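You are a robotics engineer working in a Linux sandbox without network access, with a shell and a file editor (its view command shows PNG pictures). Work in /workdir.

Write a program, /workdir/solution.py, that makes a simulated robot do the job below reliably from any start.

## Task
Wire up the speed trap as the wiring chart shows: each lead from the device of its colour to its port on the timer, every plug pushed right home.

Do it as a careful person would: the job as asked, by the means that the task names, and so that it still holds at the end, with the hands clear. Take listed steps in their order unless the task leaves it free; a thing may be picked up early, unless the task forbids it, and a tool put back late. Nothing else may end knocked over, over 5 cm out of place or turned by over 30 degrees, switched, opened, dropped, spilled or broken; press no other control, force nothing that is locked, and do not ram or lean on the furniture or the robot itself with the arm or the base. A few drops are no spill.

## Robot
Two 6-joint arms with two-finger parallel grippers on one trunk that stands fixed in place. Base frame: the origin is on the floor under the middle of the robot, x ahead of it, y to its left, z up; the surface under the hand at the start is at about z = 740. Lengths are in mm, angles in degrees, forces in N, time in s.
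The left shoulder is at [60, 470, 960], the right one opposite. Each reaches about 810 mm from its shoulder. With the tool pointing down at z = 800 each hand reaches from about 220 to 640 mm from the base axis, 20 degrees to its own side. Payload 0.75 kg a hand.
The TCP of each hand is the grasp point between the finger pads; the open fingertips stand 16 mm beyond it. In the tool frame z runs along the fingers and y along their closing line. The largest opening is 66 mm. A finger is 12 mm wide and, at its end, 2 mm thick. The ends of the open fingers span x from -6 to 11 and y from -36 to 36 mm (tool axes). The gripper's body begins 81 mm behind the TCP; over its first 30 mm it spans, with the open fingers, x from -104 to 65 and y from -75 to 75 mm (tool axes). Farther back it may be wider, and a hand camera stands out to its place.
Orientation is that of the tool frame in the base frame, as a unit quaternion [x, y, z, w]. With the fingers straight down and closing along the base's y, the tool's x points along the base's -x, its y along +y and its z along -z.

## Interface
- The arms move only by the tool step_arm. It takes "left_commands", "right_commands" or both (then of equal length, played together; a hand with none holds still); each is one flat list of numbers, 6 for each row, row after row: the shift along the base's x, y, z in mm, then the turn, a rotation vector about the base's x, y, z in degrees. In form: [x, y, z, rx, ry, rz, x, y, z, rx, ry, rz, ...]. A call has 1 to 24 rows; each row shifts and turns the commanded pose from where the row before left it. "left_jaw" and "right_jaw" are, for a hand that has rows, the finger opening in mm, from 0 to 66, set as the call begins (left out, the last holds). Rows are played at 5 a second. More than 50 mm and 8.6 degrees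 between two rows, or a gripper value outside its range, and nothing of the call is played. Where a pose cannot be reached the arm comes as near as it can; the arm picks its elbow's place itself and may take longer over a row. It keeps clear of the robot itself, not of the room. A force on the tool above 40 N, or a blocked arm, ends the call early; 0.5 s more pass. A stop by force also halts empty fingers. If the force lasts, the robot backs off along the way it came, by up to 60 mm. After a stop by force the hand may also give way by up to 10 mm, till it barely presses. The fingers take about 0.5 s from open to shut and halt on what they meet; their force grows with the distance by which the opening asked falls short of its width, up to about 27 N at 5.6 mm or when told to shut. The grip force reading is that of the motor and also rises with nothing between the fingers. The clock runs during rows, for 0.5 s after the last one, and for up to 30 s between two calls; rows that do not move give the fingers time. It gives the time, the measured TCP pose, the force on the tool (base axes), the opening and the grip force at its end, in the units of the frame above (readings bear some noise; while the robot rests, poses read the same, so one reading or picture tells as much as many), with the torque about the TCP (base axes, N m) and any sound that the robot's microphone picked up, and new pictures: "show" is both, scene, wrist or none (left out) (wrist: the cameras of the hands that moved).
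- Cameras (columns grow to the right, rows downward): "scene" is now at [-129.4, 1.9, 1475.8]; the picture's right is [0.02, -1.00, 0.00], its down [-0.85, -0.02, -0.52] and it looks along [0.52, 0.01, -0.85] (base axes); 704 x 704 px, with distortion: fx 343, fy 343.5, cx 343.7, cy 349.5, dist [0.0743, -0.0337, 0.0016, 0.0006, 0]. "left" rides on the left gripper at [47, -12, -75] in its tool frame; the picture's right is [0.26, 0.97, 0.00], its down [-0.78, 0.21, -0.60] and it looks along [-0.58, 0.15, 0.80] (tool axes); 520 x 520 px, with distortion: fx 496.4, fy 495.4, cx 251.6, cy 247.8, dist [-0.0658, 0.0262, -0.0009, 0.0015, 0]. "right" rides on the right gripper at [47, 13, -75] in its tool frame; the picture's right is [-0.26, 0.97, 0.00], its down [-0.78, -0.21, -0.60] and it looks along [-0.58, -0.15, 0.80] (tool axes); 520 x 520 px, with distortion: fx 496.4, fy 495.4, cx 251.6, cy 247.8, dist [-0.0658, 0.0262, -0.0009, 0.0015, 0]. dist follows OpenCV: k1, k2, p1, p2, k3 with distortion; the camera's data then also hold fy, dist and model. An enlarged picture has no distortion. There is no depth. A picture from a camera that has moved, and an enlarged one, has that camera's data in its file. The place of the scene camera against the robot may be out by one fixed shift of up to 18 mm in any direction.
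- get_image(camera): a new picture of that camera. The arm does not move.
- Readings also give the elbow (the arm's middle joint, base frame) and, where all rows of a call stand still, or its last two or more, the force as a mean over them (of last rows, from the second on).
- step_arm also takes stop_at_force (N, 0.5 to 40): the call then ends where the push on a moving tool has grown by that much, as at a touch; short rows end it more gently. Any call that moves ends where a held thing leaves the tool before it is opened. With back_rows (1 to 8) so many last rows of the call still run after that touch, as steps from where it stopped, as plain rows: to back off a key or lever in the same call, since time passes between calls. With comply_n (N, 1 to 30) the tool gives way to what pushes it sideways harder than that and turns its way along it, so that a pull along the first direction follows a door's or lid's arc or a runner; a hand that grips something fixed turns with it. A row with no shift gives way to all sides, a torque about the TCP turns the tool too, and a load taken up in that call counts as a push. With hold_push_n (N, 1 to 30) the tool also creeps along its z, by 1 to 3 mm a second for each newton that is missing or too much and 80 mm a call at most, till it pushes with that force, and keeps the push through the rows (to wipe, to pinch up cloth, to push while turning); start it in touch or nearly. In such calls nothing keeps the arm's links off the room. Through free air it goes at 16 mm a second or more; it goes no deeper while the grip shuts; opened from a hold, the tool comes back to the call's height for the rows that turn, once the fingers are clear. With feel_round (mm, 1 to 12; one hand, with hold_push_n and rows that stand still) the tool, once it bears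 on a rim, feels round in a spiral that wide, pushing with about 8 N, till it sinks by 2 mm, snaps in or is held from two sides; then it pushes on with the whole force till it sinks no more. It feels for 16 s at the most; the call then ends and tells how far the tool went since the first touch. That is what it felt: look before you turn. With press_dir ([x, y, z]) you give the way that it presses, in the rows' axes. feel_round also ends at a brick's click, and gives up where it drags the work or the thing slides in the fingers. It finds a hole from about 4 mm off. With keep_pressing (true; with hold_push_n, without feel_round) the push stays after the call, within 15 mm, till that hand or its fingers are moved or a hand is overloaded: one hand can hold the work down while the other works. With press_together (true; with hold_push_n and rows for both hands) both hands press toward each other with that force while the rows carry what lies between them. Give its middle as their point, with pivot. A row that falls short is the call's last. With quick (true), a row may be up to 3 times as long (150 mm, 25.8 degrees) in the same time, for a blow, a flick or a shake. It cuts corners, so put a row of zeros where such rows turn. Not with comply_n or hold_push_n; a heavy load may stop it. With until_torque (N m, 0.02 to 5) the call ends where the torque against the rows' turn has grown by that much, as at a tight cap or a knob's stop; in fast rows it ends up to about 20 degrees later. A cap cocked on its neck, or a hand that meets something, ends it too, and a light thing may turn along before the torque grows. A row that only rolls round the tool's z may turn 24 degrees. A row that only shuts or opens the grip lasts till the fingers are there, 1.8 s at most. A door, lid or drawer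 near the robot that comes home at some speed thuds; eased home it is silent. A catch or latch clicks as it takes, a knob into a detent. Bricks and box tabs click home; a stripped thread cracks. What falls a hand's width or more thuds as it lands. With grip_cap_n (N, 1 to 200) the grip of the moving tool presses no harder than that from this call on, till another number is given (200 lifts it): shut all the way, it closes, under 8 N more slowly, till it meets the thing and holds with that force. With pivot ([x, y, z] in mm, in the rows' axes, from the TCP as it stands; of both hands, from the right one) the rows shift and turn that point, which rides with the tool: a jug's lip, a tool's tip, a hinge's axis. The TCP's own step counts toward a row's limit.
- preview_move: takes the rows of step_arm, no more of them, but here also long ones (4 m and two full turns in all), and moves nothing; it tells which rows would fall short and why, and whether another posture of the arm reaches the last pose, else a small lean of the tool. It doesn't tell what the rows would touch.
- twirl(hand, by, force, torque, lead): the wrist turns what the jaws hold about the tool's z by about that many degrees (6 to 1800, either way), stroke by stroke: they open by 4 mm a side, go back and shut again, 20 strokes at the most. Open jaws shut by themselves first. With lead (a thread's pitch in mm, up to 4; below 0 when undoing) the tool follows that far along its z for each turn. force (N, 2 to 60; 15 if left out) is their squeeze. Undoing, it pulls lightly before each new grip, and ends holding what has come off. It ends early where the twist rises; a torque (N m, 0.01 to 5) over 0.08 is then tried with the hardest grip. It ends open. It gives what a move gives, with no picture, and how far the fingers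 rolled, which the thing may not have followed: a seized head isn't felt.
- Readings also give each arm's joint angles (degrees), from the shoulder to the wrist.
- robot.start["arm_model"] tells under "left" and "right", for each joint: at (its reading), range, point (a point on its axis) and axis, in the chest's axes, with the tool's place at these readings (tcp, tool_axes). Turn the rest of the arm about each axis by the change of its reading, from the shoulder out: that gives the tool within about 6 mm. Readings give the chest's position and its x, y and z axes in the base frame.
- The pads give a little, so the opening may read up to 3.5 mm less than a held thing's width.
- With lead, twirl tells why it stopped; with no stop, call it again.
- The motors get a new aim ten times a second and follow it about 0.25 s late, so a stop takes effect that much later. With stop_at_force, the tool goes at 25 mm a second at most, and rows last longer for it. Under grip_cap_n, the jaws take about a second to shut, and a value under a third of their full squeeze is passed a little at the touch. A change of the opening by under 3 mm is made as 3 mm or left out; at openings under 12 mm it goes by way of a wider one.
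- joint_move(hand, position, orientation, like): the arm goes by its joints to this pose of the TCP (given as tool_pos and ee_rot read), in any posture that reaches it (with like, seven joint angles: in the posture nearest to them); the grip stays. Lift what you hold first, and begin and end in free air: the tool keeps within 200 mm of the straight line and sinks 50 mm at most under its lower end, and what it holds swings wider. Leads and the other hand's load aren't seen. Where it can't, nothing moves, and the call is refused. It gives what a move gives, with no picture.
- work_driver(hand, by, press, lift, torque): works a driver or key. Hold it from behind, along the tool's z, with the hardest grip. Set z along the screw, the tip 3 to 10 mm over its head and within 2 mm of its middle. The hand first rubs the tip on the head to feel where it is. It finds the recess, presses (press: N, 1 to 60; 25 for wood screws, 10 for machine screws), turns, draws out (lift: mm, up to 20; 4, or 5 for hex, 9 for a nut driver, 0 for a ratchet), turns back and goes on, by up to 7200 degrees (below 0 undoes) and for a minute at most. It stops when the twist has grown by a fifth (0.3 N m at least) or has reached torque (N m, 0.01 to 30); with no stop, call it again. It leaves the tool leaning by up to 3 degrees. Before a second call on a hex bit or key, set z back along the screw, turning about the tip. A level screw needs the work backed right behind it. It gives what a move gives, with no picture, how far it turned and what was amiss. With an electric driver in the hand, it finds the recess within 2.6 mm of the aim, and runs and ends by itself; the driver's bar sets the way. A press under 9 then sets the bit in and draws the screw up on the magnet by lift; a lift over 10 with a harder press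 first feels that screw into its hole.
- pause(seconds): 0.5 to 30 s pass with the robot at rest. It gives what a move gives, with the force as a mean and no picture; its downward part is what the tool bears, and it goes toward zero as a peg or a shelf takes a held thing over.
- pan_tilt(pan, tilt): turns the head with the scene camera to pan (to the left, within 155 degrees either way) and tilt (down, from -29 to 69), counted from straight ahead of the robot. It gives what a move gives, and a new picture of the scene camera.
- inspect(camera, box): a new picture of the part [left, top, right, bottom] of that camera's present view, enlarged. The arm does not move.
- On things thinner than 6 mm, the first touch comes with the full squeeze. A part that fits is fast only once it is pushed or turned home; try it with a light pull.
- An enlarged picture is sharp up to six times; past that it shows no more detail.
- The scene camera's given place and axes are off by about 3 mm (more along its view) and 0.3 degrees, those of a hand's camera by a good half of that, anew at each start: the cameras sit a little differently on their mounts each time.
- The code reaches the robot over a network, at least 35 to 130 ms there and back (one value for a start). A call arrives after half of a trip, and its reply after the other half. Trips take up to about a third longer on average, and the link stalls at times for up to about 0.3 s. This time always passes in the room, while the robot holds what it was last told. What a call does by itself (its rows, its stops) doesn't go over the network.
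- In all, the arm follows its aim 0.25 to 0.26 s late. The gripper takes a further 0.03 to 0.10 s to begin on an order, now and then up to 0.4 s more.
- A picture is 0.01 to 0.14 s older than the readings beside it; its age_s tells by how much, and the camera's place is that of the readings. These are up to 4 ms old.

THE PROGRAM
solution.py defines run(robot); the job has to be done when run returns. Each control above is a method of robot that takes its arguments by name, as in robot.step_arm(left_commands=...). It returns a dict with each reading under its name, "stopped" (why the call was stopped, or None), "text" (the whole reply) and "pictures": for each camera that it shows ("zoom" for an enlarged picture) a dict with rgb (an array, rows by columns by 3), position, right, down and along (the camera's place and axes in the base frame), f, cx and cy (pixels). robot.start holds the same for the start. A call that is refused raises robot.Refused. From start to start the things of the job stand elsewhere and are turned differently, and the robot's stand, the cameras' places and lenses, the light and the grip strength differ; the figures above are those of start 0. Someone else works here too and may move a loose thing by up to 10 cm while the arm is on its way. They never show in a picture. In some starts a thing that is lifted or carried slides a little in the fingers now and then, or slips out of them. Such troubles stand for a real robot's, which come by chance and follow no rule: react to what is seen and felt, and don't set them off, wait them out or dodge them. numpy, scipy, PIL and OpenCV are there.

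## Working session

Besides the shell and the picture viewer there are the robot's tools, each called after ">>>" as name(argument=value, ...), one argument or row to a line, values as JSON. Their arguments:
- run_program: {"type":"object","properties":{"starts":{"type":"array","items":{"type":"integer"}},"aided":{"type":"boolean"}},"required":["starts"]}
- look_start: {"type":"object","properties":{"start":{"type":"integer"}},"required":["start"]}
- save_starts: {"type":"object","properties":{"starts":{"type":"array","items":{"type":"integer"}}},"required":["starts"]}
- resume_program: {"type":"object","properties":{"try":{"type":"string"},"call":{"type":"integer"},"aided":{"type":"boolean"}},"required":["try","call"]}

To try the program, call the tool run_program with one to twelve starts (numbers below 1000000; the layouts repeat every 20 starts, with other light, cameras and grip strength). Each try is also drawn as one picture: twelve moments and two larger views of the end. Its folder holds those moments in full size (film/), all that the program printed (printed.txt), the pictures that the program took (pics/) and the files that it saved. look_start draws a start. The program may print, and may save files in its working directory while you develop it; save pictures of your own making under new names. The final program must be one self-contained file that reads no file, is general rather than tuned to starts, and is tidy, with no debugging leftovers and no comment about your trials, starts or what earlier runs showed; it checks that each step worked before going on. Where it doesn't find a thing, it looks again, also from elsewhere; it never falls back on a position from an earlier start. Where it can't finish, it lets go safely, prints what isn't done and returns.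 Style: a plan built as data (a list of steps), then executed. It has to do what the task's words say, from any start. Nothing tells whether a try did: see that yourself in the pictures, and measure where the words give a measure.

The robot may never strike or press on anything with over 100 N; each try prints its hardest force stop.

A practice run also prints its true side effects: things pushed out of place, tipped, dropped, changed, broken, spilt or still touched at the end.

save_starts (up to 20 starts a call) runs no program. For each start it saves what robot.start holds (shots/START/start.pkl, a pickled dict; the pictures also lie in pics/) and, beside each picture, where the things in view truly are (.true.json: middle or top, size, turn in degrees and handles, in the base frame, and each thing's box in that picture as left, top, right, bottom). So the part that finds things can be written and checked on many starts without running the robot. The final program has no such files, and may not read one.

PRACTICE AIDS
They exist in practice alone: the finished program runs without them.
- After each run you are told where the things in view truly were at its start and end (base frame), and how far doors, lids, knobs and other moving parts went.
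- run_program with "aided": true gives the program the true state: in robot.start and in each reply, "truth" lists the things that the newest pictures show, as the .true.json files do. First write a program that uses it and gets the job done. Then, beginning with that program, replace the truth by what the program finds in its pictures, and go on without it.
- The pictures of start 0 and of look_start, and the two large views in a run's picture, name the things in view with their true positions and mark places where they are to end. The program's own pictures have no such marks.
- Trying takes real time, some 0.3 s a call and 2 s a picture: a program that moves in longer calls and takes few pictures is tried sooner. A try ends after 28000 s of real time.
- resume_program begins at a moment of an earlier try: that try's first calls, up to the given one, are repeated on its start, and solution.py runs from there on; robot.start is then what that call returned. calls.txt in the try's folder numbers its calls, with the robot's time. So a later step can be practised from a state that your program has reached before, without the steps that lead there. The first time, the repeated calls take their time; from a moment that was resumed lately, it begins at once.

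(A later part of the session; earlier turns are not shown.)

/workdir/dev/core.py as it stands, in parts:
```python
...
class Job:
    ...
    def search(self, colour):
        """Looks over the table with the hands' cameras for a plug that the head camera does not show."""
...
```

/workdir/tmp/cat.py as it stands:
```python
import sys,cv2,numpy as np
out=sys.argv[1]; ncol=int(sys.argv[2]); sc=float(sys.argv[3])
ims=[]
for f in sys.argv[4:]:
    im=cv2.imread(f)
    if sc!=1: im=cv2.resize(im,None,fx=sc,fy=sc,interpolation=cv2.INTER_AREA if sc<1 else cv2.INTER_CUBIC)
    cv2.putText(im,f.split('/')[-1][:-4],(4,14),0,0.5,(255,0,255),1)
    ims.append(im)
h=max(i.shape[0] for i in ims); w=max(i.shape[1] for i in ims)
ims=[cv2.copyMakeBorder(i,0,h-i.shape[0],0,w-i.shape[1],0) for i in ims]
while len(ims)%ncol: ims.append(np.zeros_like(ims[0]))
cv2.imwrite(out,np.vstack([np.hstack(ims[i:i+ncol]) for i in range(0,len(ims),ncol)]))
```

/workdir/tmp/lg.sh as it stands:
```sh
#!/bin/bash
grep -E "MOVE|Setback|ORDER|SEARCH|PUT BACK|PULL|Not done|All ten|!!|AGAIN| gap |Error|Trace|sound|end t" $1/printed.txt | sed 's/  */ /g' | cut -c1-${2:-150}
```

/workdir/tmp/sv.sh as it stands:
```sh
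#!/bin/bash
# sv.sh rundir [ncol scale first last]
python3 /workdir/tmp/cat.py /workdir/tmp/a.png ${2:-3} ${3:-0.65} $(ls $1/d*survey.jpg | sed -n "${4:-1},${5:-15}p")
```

>>> run_program(
  starts=[9,12,13,14,16,19,17,1],
)

```text
start 9: the program ran to its end; ended at 901 s after 578 calls; force stops 0; side effects: none; picture: runs/027_start9/film.png
truly, at the start (base frame, mm): white lead middle [281.0, 215.0, 742.0]; white plug middle [394.0, 256.0, 746.0], turned -82.0 degrees; white plug middle [400.0, 210.0, 746.0], turned -82.0 degrees; green lead middle [272.0, -10.0, 742.0]; green plug middle [387.0, 30.0, 746.0], turned -82.0 degrees; green plug middle [393.0, -15.0, 746.0], turned -82.0 degrees; yellow lead middle [299.0, 331.0, 742.0]; yellow plug middle [420.0, 337.0, 746.0], turned -98.0 degrees; yellow plug middle [413.0, 292.0, 746.0], turned -98.0 degrees; blue lead middle [287.0, -150.0, 742.0]; blue plug middle [402.0, -119.0, 746.0], turned -86.0 degrees; blue plug middle [405.0, -165.0, 746.0], turned -86.0 degrees; red lead middle [334.0, 111.0, 742.0]; red plug middle [452.0, 140.0, 746.0], turned -87.0 degrees; red plug middle [455.0, 94.0, 746.0], turned -87.0 degrees
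truly, at the end (base frame, mm): white lead middle [390.0, 264.0, 760.0]; white plug middle [491.0, 385.0, 776.0], turned -90.0 degrees; white plug middle [491.0, 181.0, 776.0], turned -90.0 degrees; green lead middle [377.0, 198.0, 760.0]; green plug middle [493.0, 251.0, 776.0], turned -90.0 degrees; green plug middle [493.0, 139.0, 776.0], turned -90.0 degrees; yellow lead middle [392.0, 219.0, 760.0]; yellow plug middle [493.0, 319.0, 776.0], turned -90.0 degrees; yellow plug middle [493.0, 97.0, 776.0], turned -90.0 degrees; blue lead middle [385.0, -47.0, 763.0]; blue plug middle [491.0, 55.0, 776.0], turned -90.0 degrees; blue plug middle [491.0, -149.0, 776.0], turned -90.0 degrees; red lead middle [375.0, -27.0, 759.0]; red plug middle [493.0, 13.0, 776.0], turned -90.0 degrees; red plug middle [493.0, -57.0, 776.0], turned -90.0 degrees; red t-shirt middle [683.0, -349.0, 772.0], its own corners (two of the hem, then the upper outer ends) [[604.0, -354.0, 741.0], [676.0, -344.0, 741.0], [732.0, -447.0, 741.0], [628.0, -272.0, 741.0]], the middle of its top edge [766.0, -371.0, 745.0], 20% lying open
                                                                                                                                                                                                                                                                                                                                                                                                                                                                                                                                                                                                                                                                                                                                                                                                                                                                                                                                                                                                                                                                                                                                                                                                                                                                                                                      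                                                                                                                                                                                                                                                                                                                                                                                                                                                                                                                                                                                                                                                                                                                                                                                                                                                                                                                                                                                                                                                                                                                                                                                                                                                                    end t=901

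start 12: the program ran to its end; ended at 844 s after 553 calls; force stops 0; side effects: none; picture: runs/027_start12/film.png
truly, at the start (base frame, mm): white lead middle [325.0, 206.0, 742.0]; white plug middle [444.0, 218.0, 746.0], turned -96.0 degrees; white plug middle [439.0, 172.0, 746.0], turned -96.0 degrees; green lead middle [319.0, -75.0, 742.0]; green plug middle [431.0, -29.0, 746.0], turned -79.0 degrees; green plug middle [440.0, -74.0, 746.0], turned -79.0 degrees; yellow lead middle [324.0, 364.0, 742.0]; yellow plug middle [442.0, 334.0, 746.0], turned -116.0 degrees; yellow plug middle [422.0, 292.0, 746.0], turned -116.0 degrees; blue lead middle [338.0, -184.0, 742.0]; blue plug middle [442.0, -125.0, 746.0], turned -72.0 degrees; blue plug middle [456.0, -169.0, 746.0], turned -72.0 degrees; red lead middle [298.0, 15.0, 742.0]; red plug middle [411.0, 59.0, 746.0], turned -80.0 degrees; red plug middle [419.0, 13.0, 746.0], turned -80.0 degrees
truly, at the end (base frame, mm): white lead middle [391.0, 220.0, 760.0]; white plug middle [491.0, 335.0, 777.0], turned -89.0 degrees; white plug middle [491.0, 131.0, 776.0], turned -90.0 degrees; green lead middle [377.0, 148.0, 760.0]; green plug middle [493.0, 201.0, 776.0], turned -90.0 degrees; green plug middle [493.0, 89.0, 776.0], turned -90.0 degrees; yellow lead middle [391.0, 172.0, 760.0]; yellow plug middle [493.0, 269.0, 776.0], turned -90.0 degrees; yellow plug middle [493.0, 47.0, 776.0], turned -90.0 degrees; blue lead middle [386.0, -98.0, 758.0]; blue plug middle [490.0, 5.0, 776.0], turned -90.0 degrees; blue plug middle [491.0, -199.0, 776.0], turned -90.0 degrees; red lead middle [375.0, -76.0, 759.0]; red plug middle [493.0, -37.0, 776.0], turned -90.0 degrees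; red plug middle [493.0, -107.0, 776.0], turned -90.0 degrees; red t-shirt middle [683.0, -399.0, 772.0], its own corners (two of the hem, then the upper outer ends) [[604.0, -404.0, 741.0], [676.0, -394.0, 741.0], [732.0, -497.0, 741.0], [628.0, -322.0, 741.0]], the middle of its top edge [766.0, -421.0, 745.0], 20% lying open
                                                                                                                                                                                                                                                                                                                                                                                                                                                                                                                                                                                                                                                                                                                                                                                                                                                                                                                                                                                                                                                                                                                                                                                                                                                                                                                                                                                                                                                                                                                                                                                                                                                                                                                                                                                                                                                                                                                                                                                                                                                                                                                                                     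                                                                                                                                                                                                                                                                                                                                                                                                                                     end t=844

start 13: the program ran to its end; ended at 916 s after 591 calls; force stops 0; side effects: none; picture: runs/027_start13/film.png
truly, at the start (base frame, mm): white lead middle [329.0, 187.0, 742.0]; white plug middle [448.0, 178.0, 746.0], turned -106.0 degrees; white plug middle [435.0, 133.0, 746.0], turned -106.0 degrees; green lead middle [293.0, -22.0, 742.0]; green plug middle [414.0, -20.0, 746.0], turned -100.0 degrees; green plug middle [406.0, -66.0, 746.0], turned -100.0 degrees; yellow lead middle [314.0, 347.0, 742.0]; yellow plug middle [424.0, 294.0, 746.0], turned -126.0 degrees; yellow plug middle [397.0, 257.0, 746.0], turned -126.0 degrees; blue lead middle [330.0, -112.0, 742.0]; blue plug middle [449.0, -117.0, 746.0], turned -104.0 degrees; blue plug middle [438.0, -161.0, 746.0], turned -104.0 degrees; red lead middle [317.0, 49.0, 742.0]; red plug middle [438.0, 63.0, 746.0], turned -94.0 degrees; red plug middle [434.0, 17.0, 746.0], turned -94.0 degrees
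truly, at the end (base frame, mm): white lead middle [386.0, 233.0, 758.0]; white plug middle [491.0, 335.0, 776.0], turned -89.0 degrees; white plug middle [491.0, 131.0, 776.0], turned -90.0 degrees; green lead middle [377.0, 143.0, 758.0]; green plug middle [493.0, 201.0, 776.0], turned -90.0 degrees; green plug middle [493.0, 89.0, 776.0], turned -90.0 degrees; yellow lead middle [389.0, 161.0, 763.0]; yellow plug middle [493.0, 269.0, 776.0], turned -90.0 degrees; yellow plug middle [493.0, 47.0, 776.0], turned -90.0 degrees; blue lead middle [386.0, -98.0, 759.0]; blue plug middle [490.0, 5.0, 776.0], turned -90.0 degrees; blue plug middle [490.0, -199.0, 776.0], turned -90.0 degrees; red lead middle [375.0, -76.0, 759.0]; red plug middle [493.0, -37.0, 776.0], turned -90.0 degrees; red plug middle [493.0, -107.0, 776.0], turned -90.0 degrees; red t-shirt middle [683.0, -399.0, 772.0], its own corners (two of the hem, then the upper outer ends) [[604.0, -404.0, 741.0], [676.0, -394.0, 741.0], [732.0, -497.0, 741.0], [628.0, -322.0, 741.0]], the middle of its top edge [766.0, -421.0, 745.0], 20% lying open
                                                                                                                                                                                                                                                                                                                                                                                                                                                                                                                                                                                                                                                                                                                                                                                                                                                                                                                                                                                                                                                                                                                                                                                                                                                                                                                      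                                                                                                                                                                                                                                                                                                                                                                                                                                                                                                                                                                                                                                                                                                                                                                                                                                                                                                                                                                                                                                                                                                                                                                                                                                                                    end t=916

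start 14: the program ran to its end; ended at 1003 s after 654 calls; force stops 0; side effects: none; picture: runs/027_start14/film.png
truly, at the start (base frame, mm): white lead middle [366.0, 265.0, 747.0]; white plug middle [484.0, 255.0, 746.0], turned -107.0 degrees; white plug middle [470.0, 211.0, 746.0], turned -107.0 degrees; green lead middle [326.0, -14.0, 742.0]; green plug middle [438.0, 33.0, 746.0], turned -78.0 degrees; green plug middle [447.0, -12.0, 746.0], turned -78.0 degrees; yellow lead middle [284.0, 235.0, 742.0]; yellow plug middle [376.0, 313.0, 746.0], turned -60.0 degrees; yellow plug middle [399.0, 273.0, 746.0], turned -60.0 degrees; blue lead middle [382.0, -204.0, 742.0]; blue plug middle [483.0, -142.0, 746.0], turned -69.0 degrees; blue plug middle [499.0, -185.0, 746.0], turned -69.0 degrees; red lead middle [354.0, 147.0, 742.0]; red plug middle [475.0, 161.0, 746.0], turned -95.0 degrees; red plug middle [471.0, 115.0, 746.0], turned -95.0 degrees
truly, at the end (base frame, mm): white lead middle [435.0, 279.0, 759.0]; white plug middle [540.0, 385.0, 776.0], turned -88.0 degrees; white plug middle [541.0, 181.0, 776.0], turned -91.0 degrees; green lead middle [427.0, 191.0, 758.0]; green plug middle [543.0, 251.0, 776.0], turned -90.0 degrees; green plug middle [543.0, 139.0, 776.0], turned -90.0 degrees; yellow lead middle [438.0, 211.0, 763.0]; yellow plug middle [543.0, 319.0, 776.0], turned -90.0 degrees; yellow plug middle [543.0, 97.0, 776.0], turned -90.0 degrees; blue lead middle [435.0, -46.0, 762.0]; blue plug middle [540.0, 55.0, 776.0], turned -90.0 degrees; blue plug middle [541.0, -149.0, 776.0], turned -90.0 degrees; red lead middle [425.0, -23.0, 757.0]; red plug middle [543.0, 13.0, 776.0], turned -90.0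 degrees; red plug middle [543.0, -57.0, 776.0], turned -90.0 degrees
                                                                                                                                                                                                                                                                                                                                                                                                                                                                                                                                                                                                                                                                                                                                                                                                                                                                                                                                                                                                                                                                                                                                                                                                                                                                                                                                                                                                                                                                                                                                                                                                                                                                                                                                                                                                                                                                                                                                                                                                                                                                                                                                                                                                                                                                                                                                                                                                                          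                                                                                                                                                               end t=1003

start 16: the program ran to its end; ended at 826 s after 536 calls; force stops 0; side effects: none; picture: runs/027_start16/film.png
truly, at the start (base frame, mm): white lead middle [277.0, 102.0, 742.0]; white plug middle [382.0, 160.0, 746.0], turned -72.0 degrees; white plug middle [395.0, 116.0, 746.0], turned -72.0 degrees; green lead middle [315.0, -16.0, 742.0]; green plug middle [433.0, -24.0, 746.0], turned -110.0 degrees; green plug middle [423.0, -80.0, 746.0], turned -109.0 degrees; yellow lead middle [303.0, 262.0, 742.0]; yellow plug middle [405.0, 328.0, 746.0], turned -68.0 degrees; yellow plug middle [422.0, 285.0, 746.0], turned -68.0 degrees; blue lead middle [271.0, -201.0, 742.0]; blue plug middle [370.0, -135.0, 746.0], turned -67.0 degrees; blue plug middle [388.0, -177.0, 746.0], turned -67.0 degrees; red lead middle [268.0, 54.0, 745.0]; red plug middle [390.0, 68.0, 747.0], turned 103.0 degrees; red plug middle [375.0, 30.0, 746.0], turned 66.0 degrees
truly, at the end (base frame, mm): white lead middle [390.0, 219.0, 761.0]; white plug middle [490.0, 335.0, 777.0], turned -89.0 degrees; white plug middle [491.0, 131.0, 776.0], turned -90.0 degrees; green lead middle [378.0, 150.0, 757.0]; green plug middle [493.0, 201.0, 776.0], turned -90.0 degrees; green plug middle [493.0, 89.0, 776.0], turned -90.0 degrees; yellow lead middle [391.0, 174.0, 763.0]; yellow plug middle [493.0, 269.0, 776.0], turned -90.0 degrees; yellow plug middle [493.0, 47.0, 776.0], turned -90.0 degrees; blue lead middle [385.0, -98.0, 761.0]; blue plug middle [490.0, 5.0, 776.0], turned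 -90.0 degrees; blue plug middle [490.0, -199.0, 776.0], turned -90.0 degrees; red lead middle [382.0, -80.0, 761.0]; red plug middle [493.0, -37.0, 776.0], turned 90.0 degrees; red plug middle [493.0, -107.0, 776.0], turned 90.0 degrees; red t-shirt middle [683.0, -399.0, 772.0], its own corners (two of the hem, then the upper outer ends) [[604.0, -404.0, 741.0], [676.0, -394.0, 741.0], [732.0, -497.0, 741.0], [628.0, -322.0, 741.0]], the middle of its top edge [766.0, -421.0, 745.0], 20% lying open
                                                                                                                                                                                                                                                                                                                                                                                                                                                                                                                                                                                                                                                                                                                                                                                                                                                                                                                                                                                                                                                                                                                                                                                                                                                                                                                                                                                                                                                                                                                                                                                                                                                                                                                                                                                                                                                                                                                                                                      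                                                                                                                                                                                                                                                                                                                                                                                                                                                                                                                                                                                                                    end t=826

start 19: the program ran to its end; ended at 783 s after 527 calls; force stops 0; side effects: none; picture: runs/027_start19/film.png
truly, at the start (base frame, mm): white lead middle [328.0, 82.0, 742.0]; white plug middle [437.0, 102.0, 746.0], turned -101.0 degrees; white plug middle [450.0, 57.0, 746.0], turned -95.0 degrees; green lead middle [316.0, -169.0, 742.0]; green plug middle [432.0, -136.0, 746.0], turned -85.0 degrees; green plug middle [436.0, -181.0, 746.0], turned -85.0 degrees; yellow lead middle [333.0, 159.0, 742.0]; yellow plug middle [438.0, 220.0, 746.0], turned -71.0 degrees; yellow plug middle [453.0, 176.0, 746.0], turned -71.0 degrees; blue lead middle [331.0, -258.0, 742.0]; blue plug middle [445.0, -222.0, 746.0], turned -84.0 degrees; blue plug middle [450.0, -268.0, 746.0], turned -84.0 degrees; red lead middle [308.0, 27.0, 744.0]; red plug middle [422.0, -15.0, 746.0], turned -116.0 degrees; red plug middle [400.0, -52.0, 746.0], turned -123.0 degrees
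truly, at the end (base frame, mm): white lead middle [390.0, 117.0, 761.0]; white plug middle [491.0, 235.0, 776.0], turned -89.0 degrees; white plug middle [491.0, 31.0, 776.0], turned -90.0 degrees; green lead middle [388.0, 81.0, 759.0]; green plug middle [493.0, 101.0, 776.0], turned -90.0 degrees; green plug middle [493.0, -11.0, 776.0], turned -90.0 degrees; yellow lead middle [390.0, 72.0, 763.0]; yellow plug middle [493.0, 169.0, 776.0], turned -90.0 degrees; yellow plug middle [493.0, -53.0, 776.0], turned -91.0 degrees; blue lead middle [386.0, -198.0, 758.0]; blue plug middle [491.0, -95.0, 776.0], turned -90.0 degrees; blue plug middle [491.0, -299.0, 776.0], turned -90.0 degrees; red lead middle [375.0, -176.0, 759.0]; red plug middle [493.0, -137.0, 776.0], turned -90.0 degrees; red plug middle [493.0, -207.0, 776.0], turned -90.0 degrees; red t-shirt middle [683.0, -499.0, 772.0], its own corners (two of the hem, then the upper outer ends) [[604.0, -504.0, 741.0], [676.0, -494.0, 741.0], [732.0, -597.0, 741.0], [628.0, -422.0, 741.0]], the middle of its top edge [766.0, -521.0, 745.0], 20% lying open
                                                                                                                                                                                                                                                                                                                                                                                                                                                                                                                                                                                                                                                                                                                                                                                                                                                                                                                                                                                                                                                                                                                                                                                                                                                                                                                  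                                                                                                                                                                                                                                                                                                                                                                                                                                                                                                                                                                                                                                                                                                                                                                                                                                                                                                                                                                                                                                                                                                                                                                                                                                                                        end t=783

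start 17: the program ran to its end; ended at 885 s after 559 calls; force stops 0; side effects: none; picture: runs/027_start17/film.png
truly, at the start (base frame, mm): white lead middle [299.0, 205.0, 744.0]; white plug middle [415.0, 240.0, 746.0], turned -73.0 degrees; white plug middle [414.0, 204.0, 746.0], turned -84.0 degrees; green lead middle [329.0, 70.0, 744.0]; green plug middle [442.0, 26.0, 746.0], turned -121.0 degrees; green plug middle [417.0, -13.0, 746.0], turned -124.0 degrees; yellow lead middle [344.0, 255.0, 742.0]; yellow plug middle [435.0, 336.0, 746.0], turned -59.0 degrees; yellow plug middle [458.0, 296.0, 746.0], turned -58.0 degrees; blue lead middle [287.0, -178.0, 742.0]; blue plug middle [379.0, -103.0, 746.0], turned -62.0 degrees; blue plug middle [401.0, -143.0, 746.0], turned -62.0 degrees; red lead middle [327.0, 110.0, 743.0]; red plug middle [443.0, 151.0, 746.0], turned -82.0 degrees; red plug middle [447.0, 102.0, 746.0], turned -81.0 degrees
truly, at the end (base frame, mm): white lead middle [386.0, 277.0, 757.0]; white plug middle [491.0, 385.0, 776.0], turned -89.0 degrees; white plug middle [491.0, 181.0, 776.0], turned -90.0 degrees; green lead middle [377.0, 195.0, 759.0]; green plug middle [493.0, 251.0, 776.0], turned -90.0 degrees; green plug middle [493.0, 139.0, 776.0], turned -90.0 degrees; yellow lead middle [389.0, 206.0, 759.0]; yellow plug middle [493.0, 319.0, 776.0], turned -90.0 degrees; yellow plug middle [493.0, 97.0, 776.0], turned -90.0 degrees; blue lead middle [385.0, -47.0, 762.0]; blue plug middle [490.0, 55.0, 776.0], turned -90.0 degrees; blue plug middle [491.0, -149.0, 776.0], turned -90.0 degrees; red lead middle [376.0, -26.0, 758.0]; red plug middle [493.0, 13.0, 776.0], turned -90.0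 degrees; red plug middle [493.0, -57.0, 776.0], turned -90.0 degrees; red t-shirt middle [683.0, -348.0, 772.0], its own corners (two of the hem, then the upper outer ends) [[604.0, -353.0, 741.0], [676.0, -344.0, 741.0], [733.0, -447.0, 741.0], [628.0, -272.0, 741.0]], the middle of its top edge [767.0, -370.0, 745.0], 20% lying open
                                                                                                                                                                                                                                                                                                                                                                                                                                                                                                                                                                                                                                                                                                                                                                                                                                                                                                                                                                                                                                                                                                                                                                                                                                                                                                                                                                                                                                                                                                                                                                                                                                                                                                                                                                                                                                                                                                                                                                                                                                                                                                                                              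                                                                                                                                                                                                                                                                                                                                                                                                                                            end t=885

start 1: the program ran to its end; ended at 1265 s after 802 calls; force stops 0; side effects: none; picture: runs/027_start1/film.png
truly, at the start (base frame, mm): white lead middle [344.0, 193.0, 742.0]; white plug middle [460.0, 217.0, 746.0], turned -90.0 degrees; white plug middle [461.0, 171.0, 746.0], turned -90.0 degrees; green lead middle [318.0, -48.0, 743.0]; green plug middle [431.0, 4.0, 746.0], turned -73.0 degrees; green plug middle [432.0, -36.0, 746.0], turned -73.0 degrees; yellow lead middle [354.0, 260.0, 742.0]; yellow plug middle [466.0, 308.0, 746.0], turned -78.0 degrees; yellow plug middle [475.0, 263.0, 746.0], turned -78.0 degrees; blue lead middle [377.0, -97.0, 744.0]; blue plug middle [494.0, -87.0, 746.0], turned -94.0 degrees; blue plug middle [492.0, -132.0, 746.0], turned -98.0 degrees; red lead middle [361.0, 82.0, 742.0]; red plug middle [483.0, 89.0, 746.0], turned -98.0 degrees; red plug middle [476.0, 43.0, 746.0], turned -98.0 degrees
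truly, at the end (base frame, mm): white lead middle [436.0, 283.0, 757.0]; white plug middle [541.0, 385.0, 776.0], turned -89.0 degrees; white plug middle [541.0, 181.0, 776.0], turned -91.0 degrees; green lead middle [429.0, 181.0, 757.0]; green plug middle [543.0, 251.0, 776.0], turned -90.0 degrees; green plug middle [543.0, 139.0, 776.0], turned -90.0 degrees; yellow lead middle [455.0, 199.0, 761.0]; yellow plug middle [543.0, 319.0, 776.0], turned -89.0 degrees; yellow plug middle [543.0, 97.0, 776.0], turned -90.0 degrees; blue lead middle [435.0, -48.0, 761.0]; blue plug middle [540.0, 55.0, 776.0], turned -90.0 degrees; blue plug middle [540.0, -149.0, 776.0], turned -90.0 degrees; red lead middle [426.0, -10.0, 757.0]; red plug middle [543.0, 13.0, 776.0], turned -90.0 degrees; red plug middle [543.0, -57.0, 776.0], turned -91.0 degrees
                                                                                                                                                                                                                                                                                                                                                                                                                                                                                                                                                                                                                                                                                                                                                                                                                                                                                                                                                                                                                                                                                                                                                                                                                                                                                                                                                                                                                                                                                                                                                                                                  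                                                                                                                                                                                                                                                                                                                                                                                                                                                                                                                                                                                                                                                                                                                                                                                                                                                                                                                                                                                       end t=1265
```

```bash
cd /workdir; cp -r src old/src_027; grep -h -A4 "TEST" runs/027_start*/printed.txt | grep " gap " | sed 's/  */ /g' | cut -c1-90; for s in 9 12 13 14 16 19 17; do echo "== $s moves $(grep -c MOVE runs/027_start$s/printed.txt)"; tmp/lg.sh runs/027_start$s 140 | grep -v "MOVE plug\|ORDER\| gap \|blocked\|All ten\|end t"; done; echo == 1; tmp/lg.sh runs/027_start1 140
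```

```text
 252.7 gap d019 -0.3 DISPLAY [[0.7 0.47 0. ]
 344.8 gap d025 -0.1 START [[0.54 0.36 0. ]
 807.9 gap d054 0.1 timer OUT [[0.39 0.65 0. ]
1258.8 gap d089 -0.1 START [[0.6 0.37 0. ]
 402.2 gap d031 -0.1 START [[0.58 0.37 0. ]
 601.5 gap d046 -0.5 DISPLAY [[0.69 0.48 0. ]
 699.6 gap d053 -0.1 timer OUT [[0.46 0.59 0. ]
 316.8 gap d024 -0.2 START [[0.53 0.34 0. ]
 461.7 gap d035 -0.4 DISPLAY [[0.71 0.47 0. ]
 581.0 gap d042 4.4 timer OUT [[0.52 0.56 0. ]
 692.0 gap d049 -0.2 timer OUT [[0.23 0.35 0. ]
 530.5 gap d039 -0.1 START [[0.67 0.43 0. ]
 892.9 gap d066 -0.1 timer OUT [[0.6 0.59 0. ]
 996.5 gap d074 -0.4 DISPLAY [[0.64 0.44 0. ]
 189.8 gap d014 -0.1 START [[0.56 0.38 0. ]
 738.3 gap d056 -0.5 DISPLAY [[0.6 0.44 0. ]
 818.9 gap d061 -0.0 timer OUT [[0.38 0.56 0. ]
 376.5 gap d029 -0.1 START [[0.55 0.33 0. ]
 754.0 gap d056 -0.5 DISPLAY [[0.56 0.39 0. ]
 877.5 gap d064 0.1 timer OUT [[0.5 0.55 0. ]
 151.9 gap d011 -0.1 START [[0.55 0.35 0. ]
 315.6 gap d023 -0.4 DISPLAY [[0.74 0.49 0. ]
 385.4 gap d029 -0.3 timer OUT [[0.68 0.66 0. ]
 570.1 gap d041 -0.1 START [[0.65 0.39 0. ]
 794.5 gap d058 -0.4 DISPLAY [[0.69 0.49 0. ]
 894.8 gap d066 -0.2 timer OUT [[0.55 0.73 0. ]
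== 9 moves 15
 19.3 MOVE shift green timer START right tilt 18 roll 0.0 (-101 -111 8) grip 18/0 (6.5, 6.5) cost 0.0 burden 0.0 to (-118 -177 -15)
 329.7 MOVE relay white POWER left tilt 18 roll 0.0 (-90 176 25) grip 34/0 (6.5, 6.5) cost 6.0 burden 55.2 drag (-88 147 15)
 576.6 MOVE relay green timer START left tilt 18 roll 0.0 (-136 -156 -82) grip 23/-0 (6.5, 6.5) cost 3.1 burden 36.3 drag (-160 -183 -75)
 601.4 MOVE relay green timer START right tilt 18 roll 0.0 (-168 -176 -95) grip 10/-0 (6.5, 6.5) cost 4.1 burden 19.1 drag (-196 -195 -75)
 800.8 MOVE relay blue timer OUT right tilt 18 roll 0.0 (-88 -213 -1) grip 18/-0 (6.5, 6.5) cost 0.0 burden 0.0 to (-106 -39 30)
== 12 moves 13
 16.9 MOVE shift red timer FINISH left tilt 18 roll 0.0 (-83 14 10) grip 18/-0 (6.5, 6.5) cost 0.0 burden 0.0 to (-112 -3 -0)
 301.9 MOVE relay green START right tilt 18 roll 0.0 (-63 -74 11) grip 18/-0 (6.5, 6.5) cost 0.0 burden 0.0 to (-112 -69 -15)
 607.8 MOVE shift red FINISH left tilt 18 roll 0.0 (-81 -33 5) grip 18/0 (6.5, 6.5) cost 0.0 burden 0.0 to (-112 -39 -0)
== 13 moves 13
 91.5 MOVE shift yellow timer RESET left tilt 12 roll 0.0 (-100 202 -36) grip 18/0 (6.5, 6.5) cost 0.0 burden 5.4 to (-58 189 0)
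 467.7 MOVE shift red FINISH left tilt 18 roll 0.0 (-60 -31 -4) grip 18/-0 (6.5, 6.5) cost 0.0 burden 0.0 to (-94 -21 0)
 581.0 PUSH AGAIN (25, np.float64(4.366757355024722))
 593.9 !! stopped left stopped in row 11 (left hand): the held thing left the tool; the comma [-0.2 -1.8 -1. ]
 594.9 !! stopped left stopped in row 1 (left hand): the held thing left the tool; the comman [ 2.5 -4.8 -0.3]
== 14 moves 16
 75.8 MOVE shift yellow RESET left tilt 18 roll 0.0 (-169 222 29) grip 18/0 (6.5, 6.5) cost 0.0 burden 0.0 to (-64 224 15)
 104.4 MOVE shift yellow timer RESET left tilt 18 roll 0.0 (-122 154 7) grip 34/0 (2.8, 6.5) cost 13.7 burden 23.7 drag (-106 182 0)
 185.7 MOVE relay red FINISH left tilt 18 roll 0.0 (-73 16 -5) grip 18/0 (6.5, 6.5) cost 0.0 burden 0.0 to (-124 -148 -15)
 221.6 MOVE shift green timer START right tilt 18 roll 0.0 (-97 -107 11) grip 18/0 (6.5, 6.5) cost 0.0 burden 0.0 to (-94 -196 -15)
 536.9 MOVE relay green timer START left tilt 18 roll 0.0 (-136 -157 -81) grip 23/0 (6.5, 6.5) cost 5.1 burden 32.8 drag (-166 -202 -75)
 797.5 MOVE relay blue timer OUT right tilt 18 roll 0.0 (-60 -234 20) grip 18/0 (6.5, 6.5) cost 0.4 burden 3.0 to (-142 -16 45)
== 16 moves 13
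 88.0 MOVE shift white POWER left tilt 18 roll 0.0 (-67 146 10) grip 18/-0 (6.5, 6.5) cost 0.0 burden 0.0 to (-46 111 -0)
 270.2 MOVE relay red FINISH left tilt 18 roll 0.0 (-118 -22 -24) grip 18/-0 (6.5, 6.5) cost 0.0 burden 0.0 to (-106 -15 -0)
 595.8 MOVE relay white POWER left tilt 18 roll 0.0 (-44 112 -18) grip 23/0 (6.5, 6.5) cost 4.6 burden 13.3 drag (-88 111 -0)
== 19 moves 15
 16.8 MOVE relay green START right tilt 18 roll 0.0 (-62 -81 5) grip 18/-0 (6.5, 6.5) cost 0.0 burden 0.0 to (-70 75 -0)
 49.9 MOVE shift white POWER left tilt 18 roll 0.0 (-55 153 -11) grip 18/0 (6.5, 6.5) cost 0.0 burden 0.0 to (-46 183 -0)
 158.1 MOVE shift red timer FINISH right tilt 18 roll 0.0 (-73 33 -26) grip 18/0 (6.5, 6.5) cost 0.0 burden 0.0 to (-46 9 -15)
 562.7 MOVE shift white POWER left tilt 18 roll 0.0 (-46 185 2) grip 20/0 (6.5, 6.5) cost 1.5 burden 7.3 to (-58 129 -0)
 702.9 MOVE relay white POWER left tilt 18 roll 0.0 (-40 127 -10) grip 48/0 (6.5, 6.5) cost 10.4 burden 39.5 drag (-94 111 -0)
== 17 moves 16
 17.9 MOVE unhook red FINISH left tilt 18 roll 0.0 (-48 7 9) grip 18/-0 (6.5, 6.5) cost 0.0 burden 0.0 to (-59 -90 -21)
 382.9 MOVE shift red timer FINISH left tilt 18 roll 0.0 (-47 55 4) grip 16/-0 (3.8, 6.5) cost 4.1 burden 0.0 to (-70 -27 -15)
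 533.2 MOVE relay red timer FINISH left tilt 18 roll 0.0 (-70 -11 -42) grip 90/55 (6.5, 6.5) cost 20.0 burden 20.3 
Setback in 'plug the red lead into timer FINISH': the left hand has missed the red plug
 554.8 MOVE relay red timer FINISH left tilt 12 roll 0.0 (-72 -7 -45) grip 91/51 (6.5, 6.5) cost 20.2 burden 47.0 
 581.3 MOVE relay red timer FINISH left tilt 18 roll 0.0 (-111 41 24) grip 34/0 (6.5, 6.5) cost 6.0 burden 94.0 drag (-154 27 30)
 760.3 MOVE relay blue timer OUT right tilt 18 roll 0.0 (-113 -192 24) grip 18/0 (6.5, 6.5) cost 0.0 burden 0.0 to (-130 -39 45)
== 1
 17.7 MOVE unhook green timer START right tilt 18 roll 0.0 (-112 -129 17) grip 18/-0 (6.5, 6.5) cost 0.0 burden 0.0 to (-107 -202 -8)
 48.2 ORDER ['timer DC IN', 'POWER', 'DISPLAY', 'START', 'FINISH', 'timer FINISH', 'timer OUT', 'timer START', 'RESET', 'timer RESET'] {('bl
 48.2 MOVE plug white timer DC IN left tilt 18 roll 0 (-82 74 1) grip 18/-0 (6.5, 6.5) cost 0.0 burden 0.0 
 108.1 MOVE plug white POWER left tilt 12 roll 0 (-62 135 1) grip 18/0 (6.5, 6.5) cost 0.0 burden 0.0 
 166.6 MOVE plug blue DISPLAY right tilt 18 roll 0 (-49 -231 -8) grip 18/-0 (6.5, 6.5) cost 0.0 burden 0.0 
 252.7 gap d019 -0.3 DISPLAY [[0.7 0.47 0. ]
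 258.8 MOVE plug green START left tilt 18 roll 0 (-113 -89 16) grip 18/-0 (6.5, 6.5) cost 0.0 burden 0.0 
 344.8 gap d025 -0.1 START [[0.54 0.36 0. ]
 351.4 MOVE relay red FINISH left tilt 18 roll 0.0 (-68 -55 -7) grip 18/-0 (6.5, 6.5) cost 0.0 burden 0.0 to (-58 -45 15)
 381.2 MOVE relay red FINISH left tilt 18 roll 0.0 (-57 -52 3) grip 18/-0 (6.5, 6.5) cost 0.0 burden 0.0 to (-82 -99 -15)
 415.9 MOVE shift blue timer OUT right tilt 18 roll 0.0 (-28 -173 -12) grip 18/-0 (6.5, 6.5) cost 0.0 burden 0.0 to (-58 -189 -15)
 443.6 MOVE plug red FINISH right tilt 32 roll 0 (-84 -99 -16) grip 23/-0 (6.5, 6.5) cost 3.0 burden 0.0 
 520.9 MOVE shift green timer START left tilt 25 roll 0.0 (-116 -174 -90) grip 18/-0 (6.5, 6.5) cost 0.0 burden 20.5 drag (-196 -183 -60)
 553.0 MOVE plug red timer FINISH left tilt 25 roll -10 (-54 1 20) grip 18/0 (6.5, 6.5) cost 0.0 burden 0.0 
 614.0 MOVE relay blue timer OUT right tilt 18 roll 0.0 (-43 -179 8) grip 18/0 (6.5, 6.5) cost 0.3 burden 0.2 to (-130 -33 30)
 651.2 MOVE shift green timer START left tilt 18 roll 0.0 (-210 -169 -103) grip 98/3 (5, 6.5) cost 20.9 burden 23.9 
 679.3 MOVE plug blue timer OUT left tilt 25 roll 0 (-116 13 49) grip 18/-0 (6.5, 6.5) cost 0.0 burden 0.0 
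 807.9 gap d054 0.1 timer OUT [[0.39 0.65 0. ]
 814.6 MOVE relay green timer START left tilt 18 roll 0.0 (-194 -119 -98) grip 16/0 (6.5, 6.5) cost 1.1 burden 22.4 drag (-166 -75 -45)
 838.2 MOVE shift yellow timer RESET left tilt 18 roll 0.0 (-69 168 13) grip 138/-3 (3.8, 6.5) cost 32.5 burden 0.8 
 863.0 MOVE relay green timer START left tilt 18 roll 0.0 (-162 -48 -44) grip 4/-0 (5, 6.5) cost 9.0 burden 0.2 to (-130 -3 -15)
 889.6 MOVE plug green timer START left tilt 18 roll 0 (-132 -3 -19) grip 18/-0 (6.5, 6.5) cost 0.0 burden 0.0 
 982.5 MOVE plug yellow RESET left tilt 18 roll 0 (-101 206 11) grip 18/0 (6.5, 6.5) cost 0.0 burden 0.0 
1034.7 MOVE relay yellow timer RESET left tilt 12 roll 0.0 (-104 130 -17) grip 106/10 (6.5, 6.5) cost 25.8 burden 71.0 
1059.2 MOVE relay yellow timer RESET left tilt 12 roll 0.0 (-157 140 -35) grip 58/-0 (6.5, 6.5) cost 12.4 burden 8.9 drag (-76 177 -15)
1085.7 MOVE plug yellow timer RESET left tilt 18 roll 0 (-78 170 -19) grip 18/-0 (6.5, 6.5) cost 0.0 burden 0.0 
1143.1 ORDER ['START'] set()
1143.1 MOVE relay green START left tilt 18 roll 0.0 (-102 228 57) grip 4/-0 (6.5, 5) cost 9.0 burden 0.0 to (-64 183 30)
1168.1 MOVE relay green START left tilt 18 roll 0.0 (-63 191 30) grip 7/-0 (2.8, 6.5) cost 10.3 burden 0.1 to (-58 141 0)
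1193.2 MOVE plug green START left tilt 18 roll 0 (-59 157 0) grip 18/0 (6.5, 6.5) cost 0.0 burden 0.0 
1258.8 gap d089 -0.1 START [[0.6 0.37 0. ]
All ten plugs are home.
 end t=1265
```

```bash
cd /workdir && sed 's/  */ /g' runs/027_start13/printed.txt | awk '$1>=495 && $1<640' | cut -c1-200 | grep -v "approach\|learn"; grep -n "SURVEY" runs/027_start1/printed.txt | sed 's/  */ /g' | cut -c1-170 | tail -14; tmp/sv.sh runs/027_start1 3 0.5 12 26
```

```text
 498.7 hover d038 moved [0.62 0.23 0.08]
 505.5 down [ 1.22 -0.53 -0.2 0.1 -0.44 -0.19] [0.2 0.3 1.6]
 508.0 width 16.8
 518.3 measure d039 n 1 q [0.71, 0.59] sup [0.5 0.52 0. 0.76 0.79 0.59] moved [ 0.99 0.04 -1.59 0.74 0.82 0.66] tip [-19.07 1.09 -2.13] [0.84 0.75 0.98] anch [-0.05 -0.22 -0.06] [ 0.39 -0.08 0.52]
 521.2 measure d040 n 1 q [0.72, 0.6] sup [0.54 0.52 0. 0.77 0.8 0.53] moved [-0.08 0.06 -0.28 -0.2 0.02 -0.03] tip [-10.74 2.75 0.47] [-0.19 -0.14 0.37] anch [-0.13 -0.14 -0.29] [ 0.61 -0.29 1.07]
 551.0 push 3 [1.4 1.1 0.81] [-0.13 -0.22 0.15] [-3.7 -0.2 -0.7] 16.8
 552.9 push 6 [2.48 0.94 0.62] [-0.3 -0.46 0.54] [-3.7 3.8 -0.1] 16.8
 554.4 push 8 [2.77 0.96 0.67] [-0.61 -0.37 0.82] [-10.6 -2.8 -0.1] 16.8
 556.2 push 11 [4.2 0.88 0.78] [-0.06 -0.52 0.35] [-10. 1.8 -1. ] 16.8
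 558.1 push 14 [4.91 0.87 0.8 ] [-0.47 -0.56 0.92] [-16.2 -3.4 -2.5] 16.8
 559.9 push 17 [5.04 0.98 0.82] [-0.42 -0.6 0.88] [-17.9 0.1 -2.2] 16.8
 561.5 !! stopped right stopped in row 5 (right hand): the arm was blocked; the commanded pose [-4.1 -5.8 0.7]
 561.5 push 19 [5.3 0.29 0.73] [-0.67 -0.47 0.75] [-4.1 -5.8 0.7] 16.8
 561.5 letgo [5.3 0.29 0.73] [-4.1 -5.8 0.7] 16.8
 571.1 SURVEY d041 home 6 tDC IN:-0.5/0.78 POWER:-0.3/0.84 tSTART:-0.5/0.75 START:-0.3/0.53 RESET:-0.3/0.52 tOUT:4.8/0.60 DISPLAY:-0.4/0.56 | y0.73 r0.71 r0.66
 571.1 TEST
 581.0 gap d042 4.4 timer OUT [[0.52 0.56 0. ]
 581.0 PUSH AGAIN (25, np.float64(4.366757355024722))
 590.3 push 6 [ 3.95 -1.18 -0.4 ] [0.45 0.05 0.23] [-12.8 6.7 0.4] 5.5
 593.9 !! stopped left stopped in row 11 (left hand): the held thing left the tool; the comma [-0.2 -1.8 -1. ]
 593.9 push 12 [ 4.06 -1.35 -4.25] [ 0.76 -0.64 -0.54] [-0.2 -1.8 -1. ] 0.0
 593.9 letgo [ 4.06 -1.35 -4.25] [-0.2 -1.8 -1. ] 0.0
 594.9 !! stopped left stopped in row 1 (left hand): the held thing left the tool; the comman [ 2.5 -4.8 -0.3]
 600.1 gap d043 None timer OUT [[0.09 0.03 0. ]
 606.8 SURVEY d044 home 6 tDC IN:-0.5/0.78 POWER:-0.3/0.84 tSTART:-0.4/0.76 START:0.2/0.53 RESET:-0.4/0.52 DISPLAY:-0.3/0.55 | y0.72 b0.65 r0.70 r0.66
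 606.8 MOVE plug blue timer OUT right tilt 32 roll 0 (-12 -44 35) grip 18/-0 (6.5, 6.5) cost 0.0 burden 0.0 
 614.6 hover d045 moved [ 0.26 -0.58 0.01]
 621.3 down [ 1.04 -0.08 -0.6 0.04 -0.14 0.4 ] [-1.9 -1.8 2.1]
 623.8 width 16.8
 633.5 measure d046 n 1 q [0.69, 0.58] sup [0.52 0.52 0. 0.7 0.8 0.5 ] moved [ 2.27 -0.08 -1.45 0.66 0.4 0.14] tip [-15.88 1.36 -0.95] [0.9 0.37 0.22] anch [-0.17 -0.24 -0.36] [ 0.34 -0.01 0.33]
 636.2 measure d047 n 1 q [0.69, 0.58] sup [0.5 0.55 0. 0.72 0.8 0.53] moved [ 0.11 -0.03 0.01 0.02 0.07 -0.1 ] tip [-12.41 0.2 0.11] [-0.24 0.04 0.25] anch [-0.12 -0.2 -0.27] [ 0.57 -0.24 0.92]
194: 651.2 SURVEY d045 home 6 tDC IN:-0.5/0.78 POWER:-0.3/0.81 START:-0.2/0.48 DISPLAY:-0.2/0.54 tFINISH:-0.4/0.78 FINISH:0.2/0.47 | g0.52 y0.75 y0.69 b0.59
200: 679.3 SURVEY d046 home 6 tDC IN:-0.5/0.78 POWER:-0.3/0.81 START:-0.3/0.47 DISPLAY:0.6/0.54 tFINISH:-0.4/0.78 FINISH:0.2/0.46 | g0.53 y0.76 y0.68 b0.60
236: 797.8 SURVEY d053 home 7 tDC IN:-0.4/0.78 POWER:-0.3/0.79 START:-0.3/0.48 tOUT:-0.6/0.63 DISPLAY:-0.1/0.54 tFINISH:-0.4/0.77 FINISH:0.1/0.48 | g0.68 y0.77 y0.67
248: 838.2 SURVEY d056 home 7 tDC IN:-0.5/0.78 POWER:-0.4/0.79 START:-0.3/0.48 tOUT:0.2/0.63 DISPLAY:0.6/0.54 tFINISH:-0.4/0.75 FINISH:0.2/0.46 | g0.65 y0.76 y0.70
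254: 863.0 SURVEY d057 home 6 tDC IN:-0.5/0.79 POWER:-0.3/0.80 START:None/0.02 tOUT:-0.4/0.64 DISPLAY:-0.1/0.54 tFINISH:-0.4/0.72 FINISH:0.1/0.48 | g0.45 g0.57 y0.75 y0.5
261: 889.6 SURVEY d059 home 6 tDC IN:-0.4/0.78 POWER:-0.3/0.79 tOUT:0.3/0.61 DISPLAY:0.6/0.54 tFINISH:-0.4/0.74 FINISH:0.1/0.48 | g0.44 g0.68 y0.75 y0.56
295: 982.5 SURVEY d066 home 7 tDC IN:-0.4/0.77 POWER:-0.3/0.79 tSTART:-0.3/0.75 tOUT:-0.4/0.62 DISPLAY:-0.1/0.54 tFINISH:-0.4/0.75 FINISH:0.1/0.48 | g0.36 y0.78 y0.44
317:1034.7 SURVEY d071 home 8 tDC IN:-0.4/0.77 POWER:-0.3/0.78 tSTART:-0.4/0.76 RESET:-0.4/0.47 tOUT:-0.4/0.61 DISPLAY:0.6/0.54 tFINISH:-0.4/0.75 FINISH:0.7/0.47 | g0.42 
323:1059.2 SURVEY d072 home 8 tDC IN:-0.4/0.77 POWER:-0.3/0.79 tSTART:-0.4/0.77 RESET:0.3/0.47 tOUT:0.3/0.62 DISPLAY:-0.1/0.54 tFINISH:-0.4/0.74 FINISH:0.0/0.48 | g0.48 y
330:1085.7 SURVEY d074 home 8 tDC IN:-0.4/0.77 POWER:-0.3/0.79 tSTART:-0.4/0.76 RESET:-0.3/0.48 tOUT:0.3/0.62 DISPLAY:-0.1/0.54 tFINISH:-0.4/0.74 FINISH:0.0/0.48 | g0.48 
352:1143.1 SURVEY d079 home 9 tDC IN:-0.4/0.78 POWER:-0.3/0.81 tSTART:-0.3/0.72 tRESET:-0.4/0.77 RESET:-0.3/0.47 tOUT:0.4/0.61 DISPLAY:-0.1/0.54 tFINISH:-0.4/0.75 FINISH:
360:1168.1 SURVEY d081 home 9 tDC IN:-0.4/0.77 POWER:-0.3/0.79 tSTART:0.2/0.76 tRESET:-0.5/0.77 RESET:-0.2/0.49 tOUT:-0.4/0.62 DISPLAY:-0.1/0.53 tFINISH:-0.4/0.75 FINISH:
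367:1193.2 SURVEY d083 home 9 tDC IN:-0.3/0.77 POWER:-0.3/0.79 tSTART:-0.3/0.75 tRESET:-0.5/0.77 RESET:-0.3/0.50 tOUT:0.3/0.61 DISPLAY:0.5/0.54 tFINISH:-0.4/0.75 FINISH:0
389:1250.3 SURVEY d088 home 10 tDC IN:-0.3/0.76 POWER:-0.2/0.80 tSTART:-0.3/0.73 START:-0.4/0.45 tRESET:0.1/0.78 RESET:0.3/0.49 tOUT:-0.4/0.60 DISPLAY:-0.1/0.54 tFINISH:-
```

View /workdir/tmp/a.png

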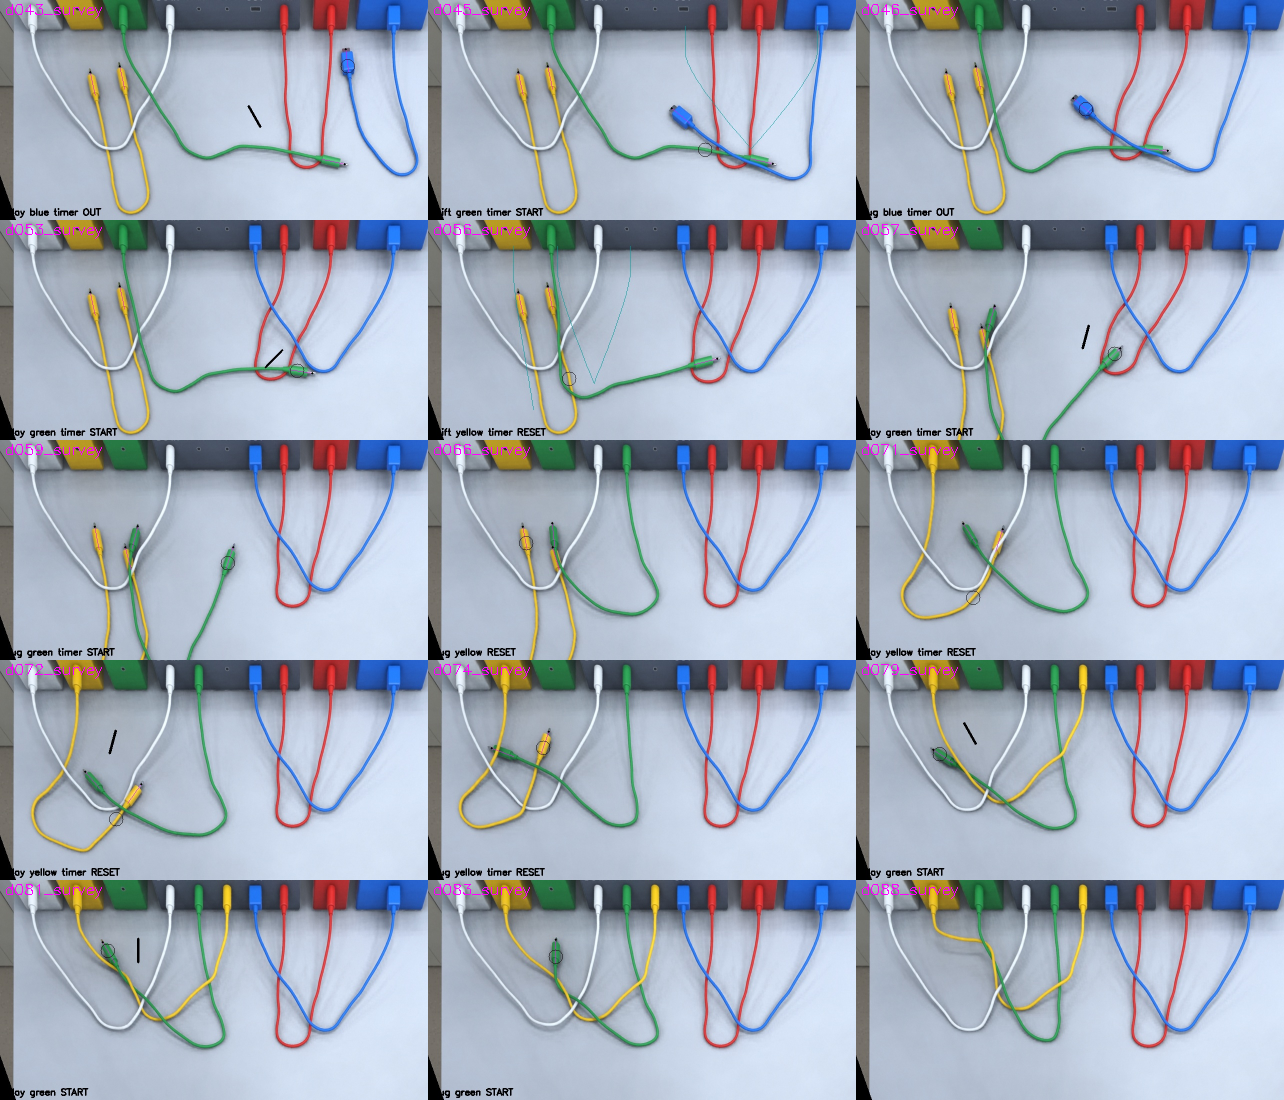

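```bash
cd /workdir && python3 - <<'E'
import re,glob
from collections import defaultdict
R=defaultdict(list)
for f in sorted(glob.glob('runs/02[5-7]_start*/printed.txt')):
    cur=None
    for l in open(f):
        m=re.search(r'MOVE (\w+) (\w+).* grip (\d+)/(\S+) .* cost (\S+)',l)
        if m: cur=m
        w=re.search(r'  width (\S+)',l)
        if w and cur and int(cur[3])>30 and not ('026_start17' in f): R['relief' if cur[3]=='34' else 'cord' if int(cur[3])<62 else 'remote'].append('%s%s:%s(c%s)'%(cur[2][0],cur[3],w[1],cur[5]))
for k,v in R.items(): print(k,*v)
E
grep -h -A7 "PUSH AGAIN" runs/025_start*/printed.txt runs/026_start8/printed.txt | sed 's/  */ /g' | cut -c1-130 | grep -v learn; grep -A40 "PUSH AGAIN" runs/026_start8/printed.txt | grep "down\|hover"; grep -rh "hold_push" runs/0[01]*/printed.txt | head -3; grep -rl "commanded pose is now" runs/*/printed.txt | head
```

```text
cord b47:2.2(c67.2) r47:2.6(c12.0) y58:2.6(c12.4) w48:2.7(c10.4)
remote b72:2.9(c17.0) g98:2.7(c20.9) y138:2.6(c32.5) y106:2.9(c25.8) r91:3.1(c20.2)
relief y34:5.9(c8.1) w34:6.3(c6.0) r34:4.8(c6.9) w34:5.9(c6.7) r34:5.5(c6.9) b34:6.0(c6.0) b34:5.1(c6.0) b34:2.9(c6.0) w34:6.0(c6.2) y34:6.1(c13.7) r34:5.8(c6.0) w34:6.0(c6.0)
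 311.5 PUSH AGAIN (18, np.float64(3.77579365480364))
 319.9 push 6 [ 9.06 0.74 -1.19] [ 0.51 0.07 -0.82] [-10.9 2.7 1. ] 5.9
 322.1 push 12 [ 9.79 -0.96 -0.93] [ 0.4 -0.13 -1.12] [-15.5 0.9 2.4] 5.9
 323.8 push 16 [14.28 -0.2 0.44] [ 0.41 -0.87 -1.51] [-16.1 1. -0.9] 5.9
 326.4 letgo [15.31 -2.63 -2.81] [-32.9 12.1 6.8] 6.1
 331.2 gap d026 -0.4 timer START [[0.72 0.84 0. ]]
 334.4 SURVEY d027 home 4 tDC IN:-0.5/0.75 POWER:-0.4/0.79 tSTART:-0.4/0.74 START:-0.4/0.48 | y0.74 y0.78 b0.70 b0.68 r0.65 r0.65
--
 279.0 PUSH AGAIN (18, np.float64(1.9274815906185068))
 288.4 push 6 [12.41 0.33 0.26] [-0.23 -0.14 -0.06] [-7.1 -0.1 2.3] 5.6
 291.1 push 12 [14.16 -0.4 0.84] [-0.66 -0.64 0.58] [-16.1 -4.3 0.2] 5.6
 293.3 push 16 [14.42 -0.51 0.82] [-0.88 -0.59 0.73] [-24.2 -7.7 2.3] 5.6
 295.9 letgo [15.72 2.81 -2.84] [-34.8 -16.8 7.3] 6.2
 301.5 gap d020 0.3 timer FINISH [[0.68 0.88 0. ]]
 305.2 SURVEY d021 home 2 tFINISH:-0.2/0.82 FINISH:-0.2/0.49 | w0.76 w0.78 g0.74 g0.80 y0.81 y0.81 b0.77 b0.77
 313.7   hover d022 moved [ 0.1   0.1  -0.08]
 320.9   down [-1.03  0.34  0.28  0.08  0.06 -0.2 ] [-1.4  2.2  1.8]
 374.1   hover d027 moved [ 0.17  0.22 -0.38]
 380.5   down [ 1.52 -0.59  2.01 -0.27 -0.55 -0.14] [0.3 0.2 2.1]
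 387.7   down [ 1.76 -0.    0.83 -0.04 -0.39  0.1 ] [-1.8  1.7  1.3]
 400.9   hover d029 moved [ 0.21  0.24 -0.35]
 407.6   down [-0.36  1.03  0.31 -0.37  0.17  0.52] [-3.4  1.4  4.4]
runs/006_start0/printed.txt
runs/024_start10/printed.txt
runs/024_start4/printed.txt
```

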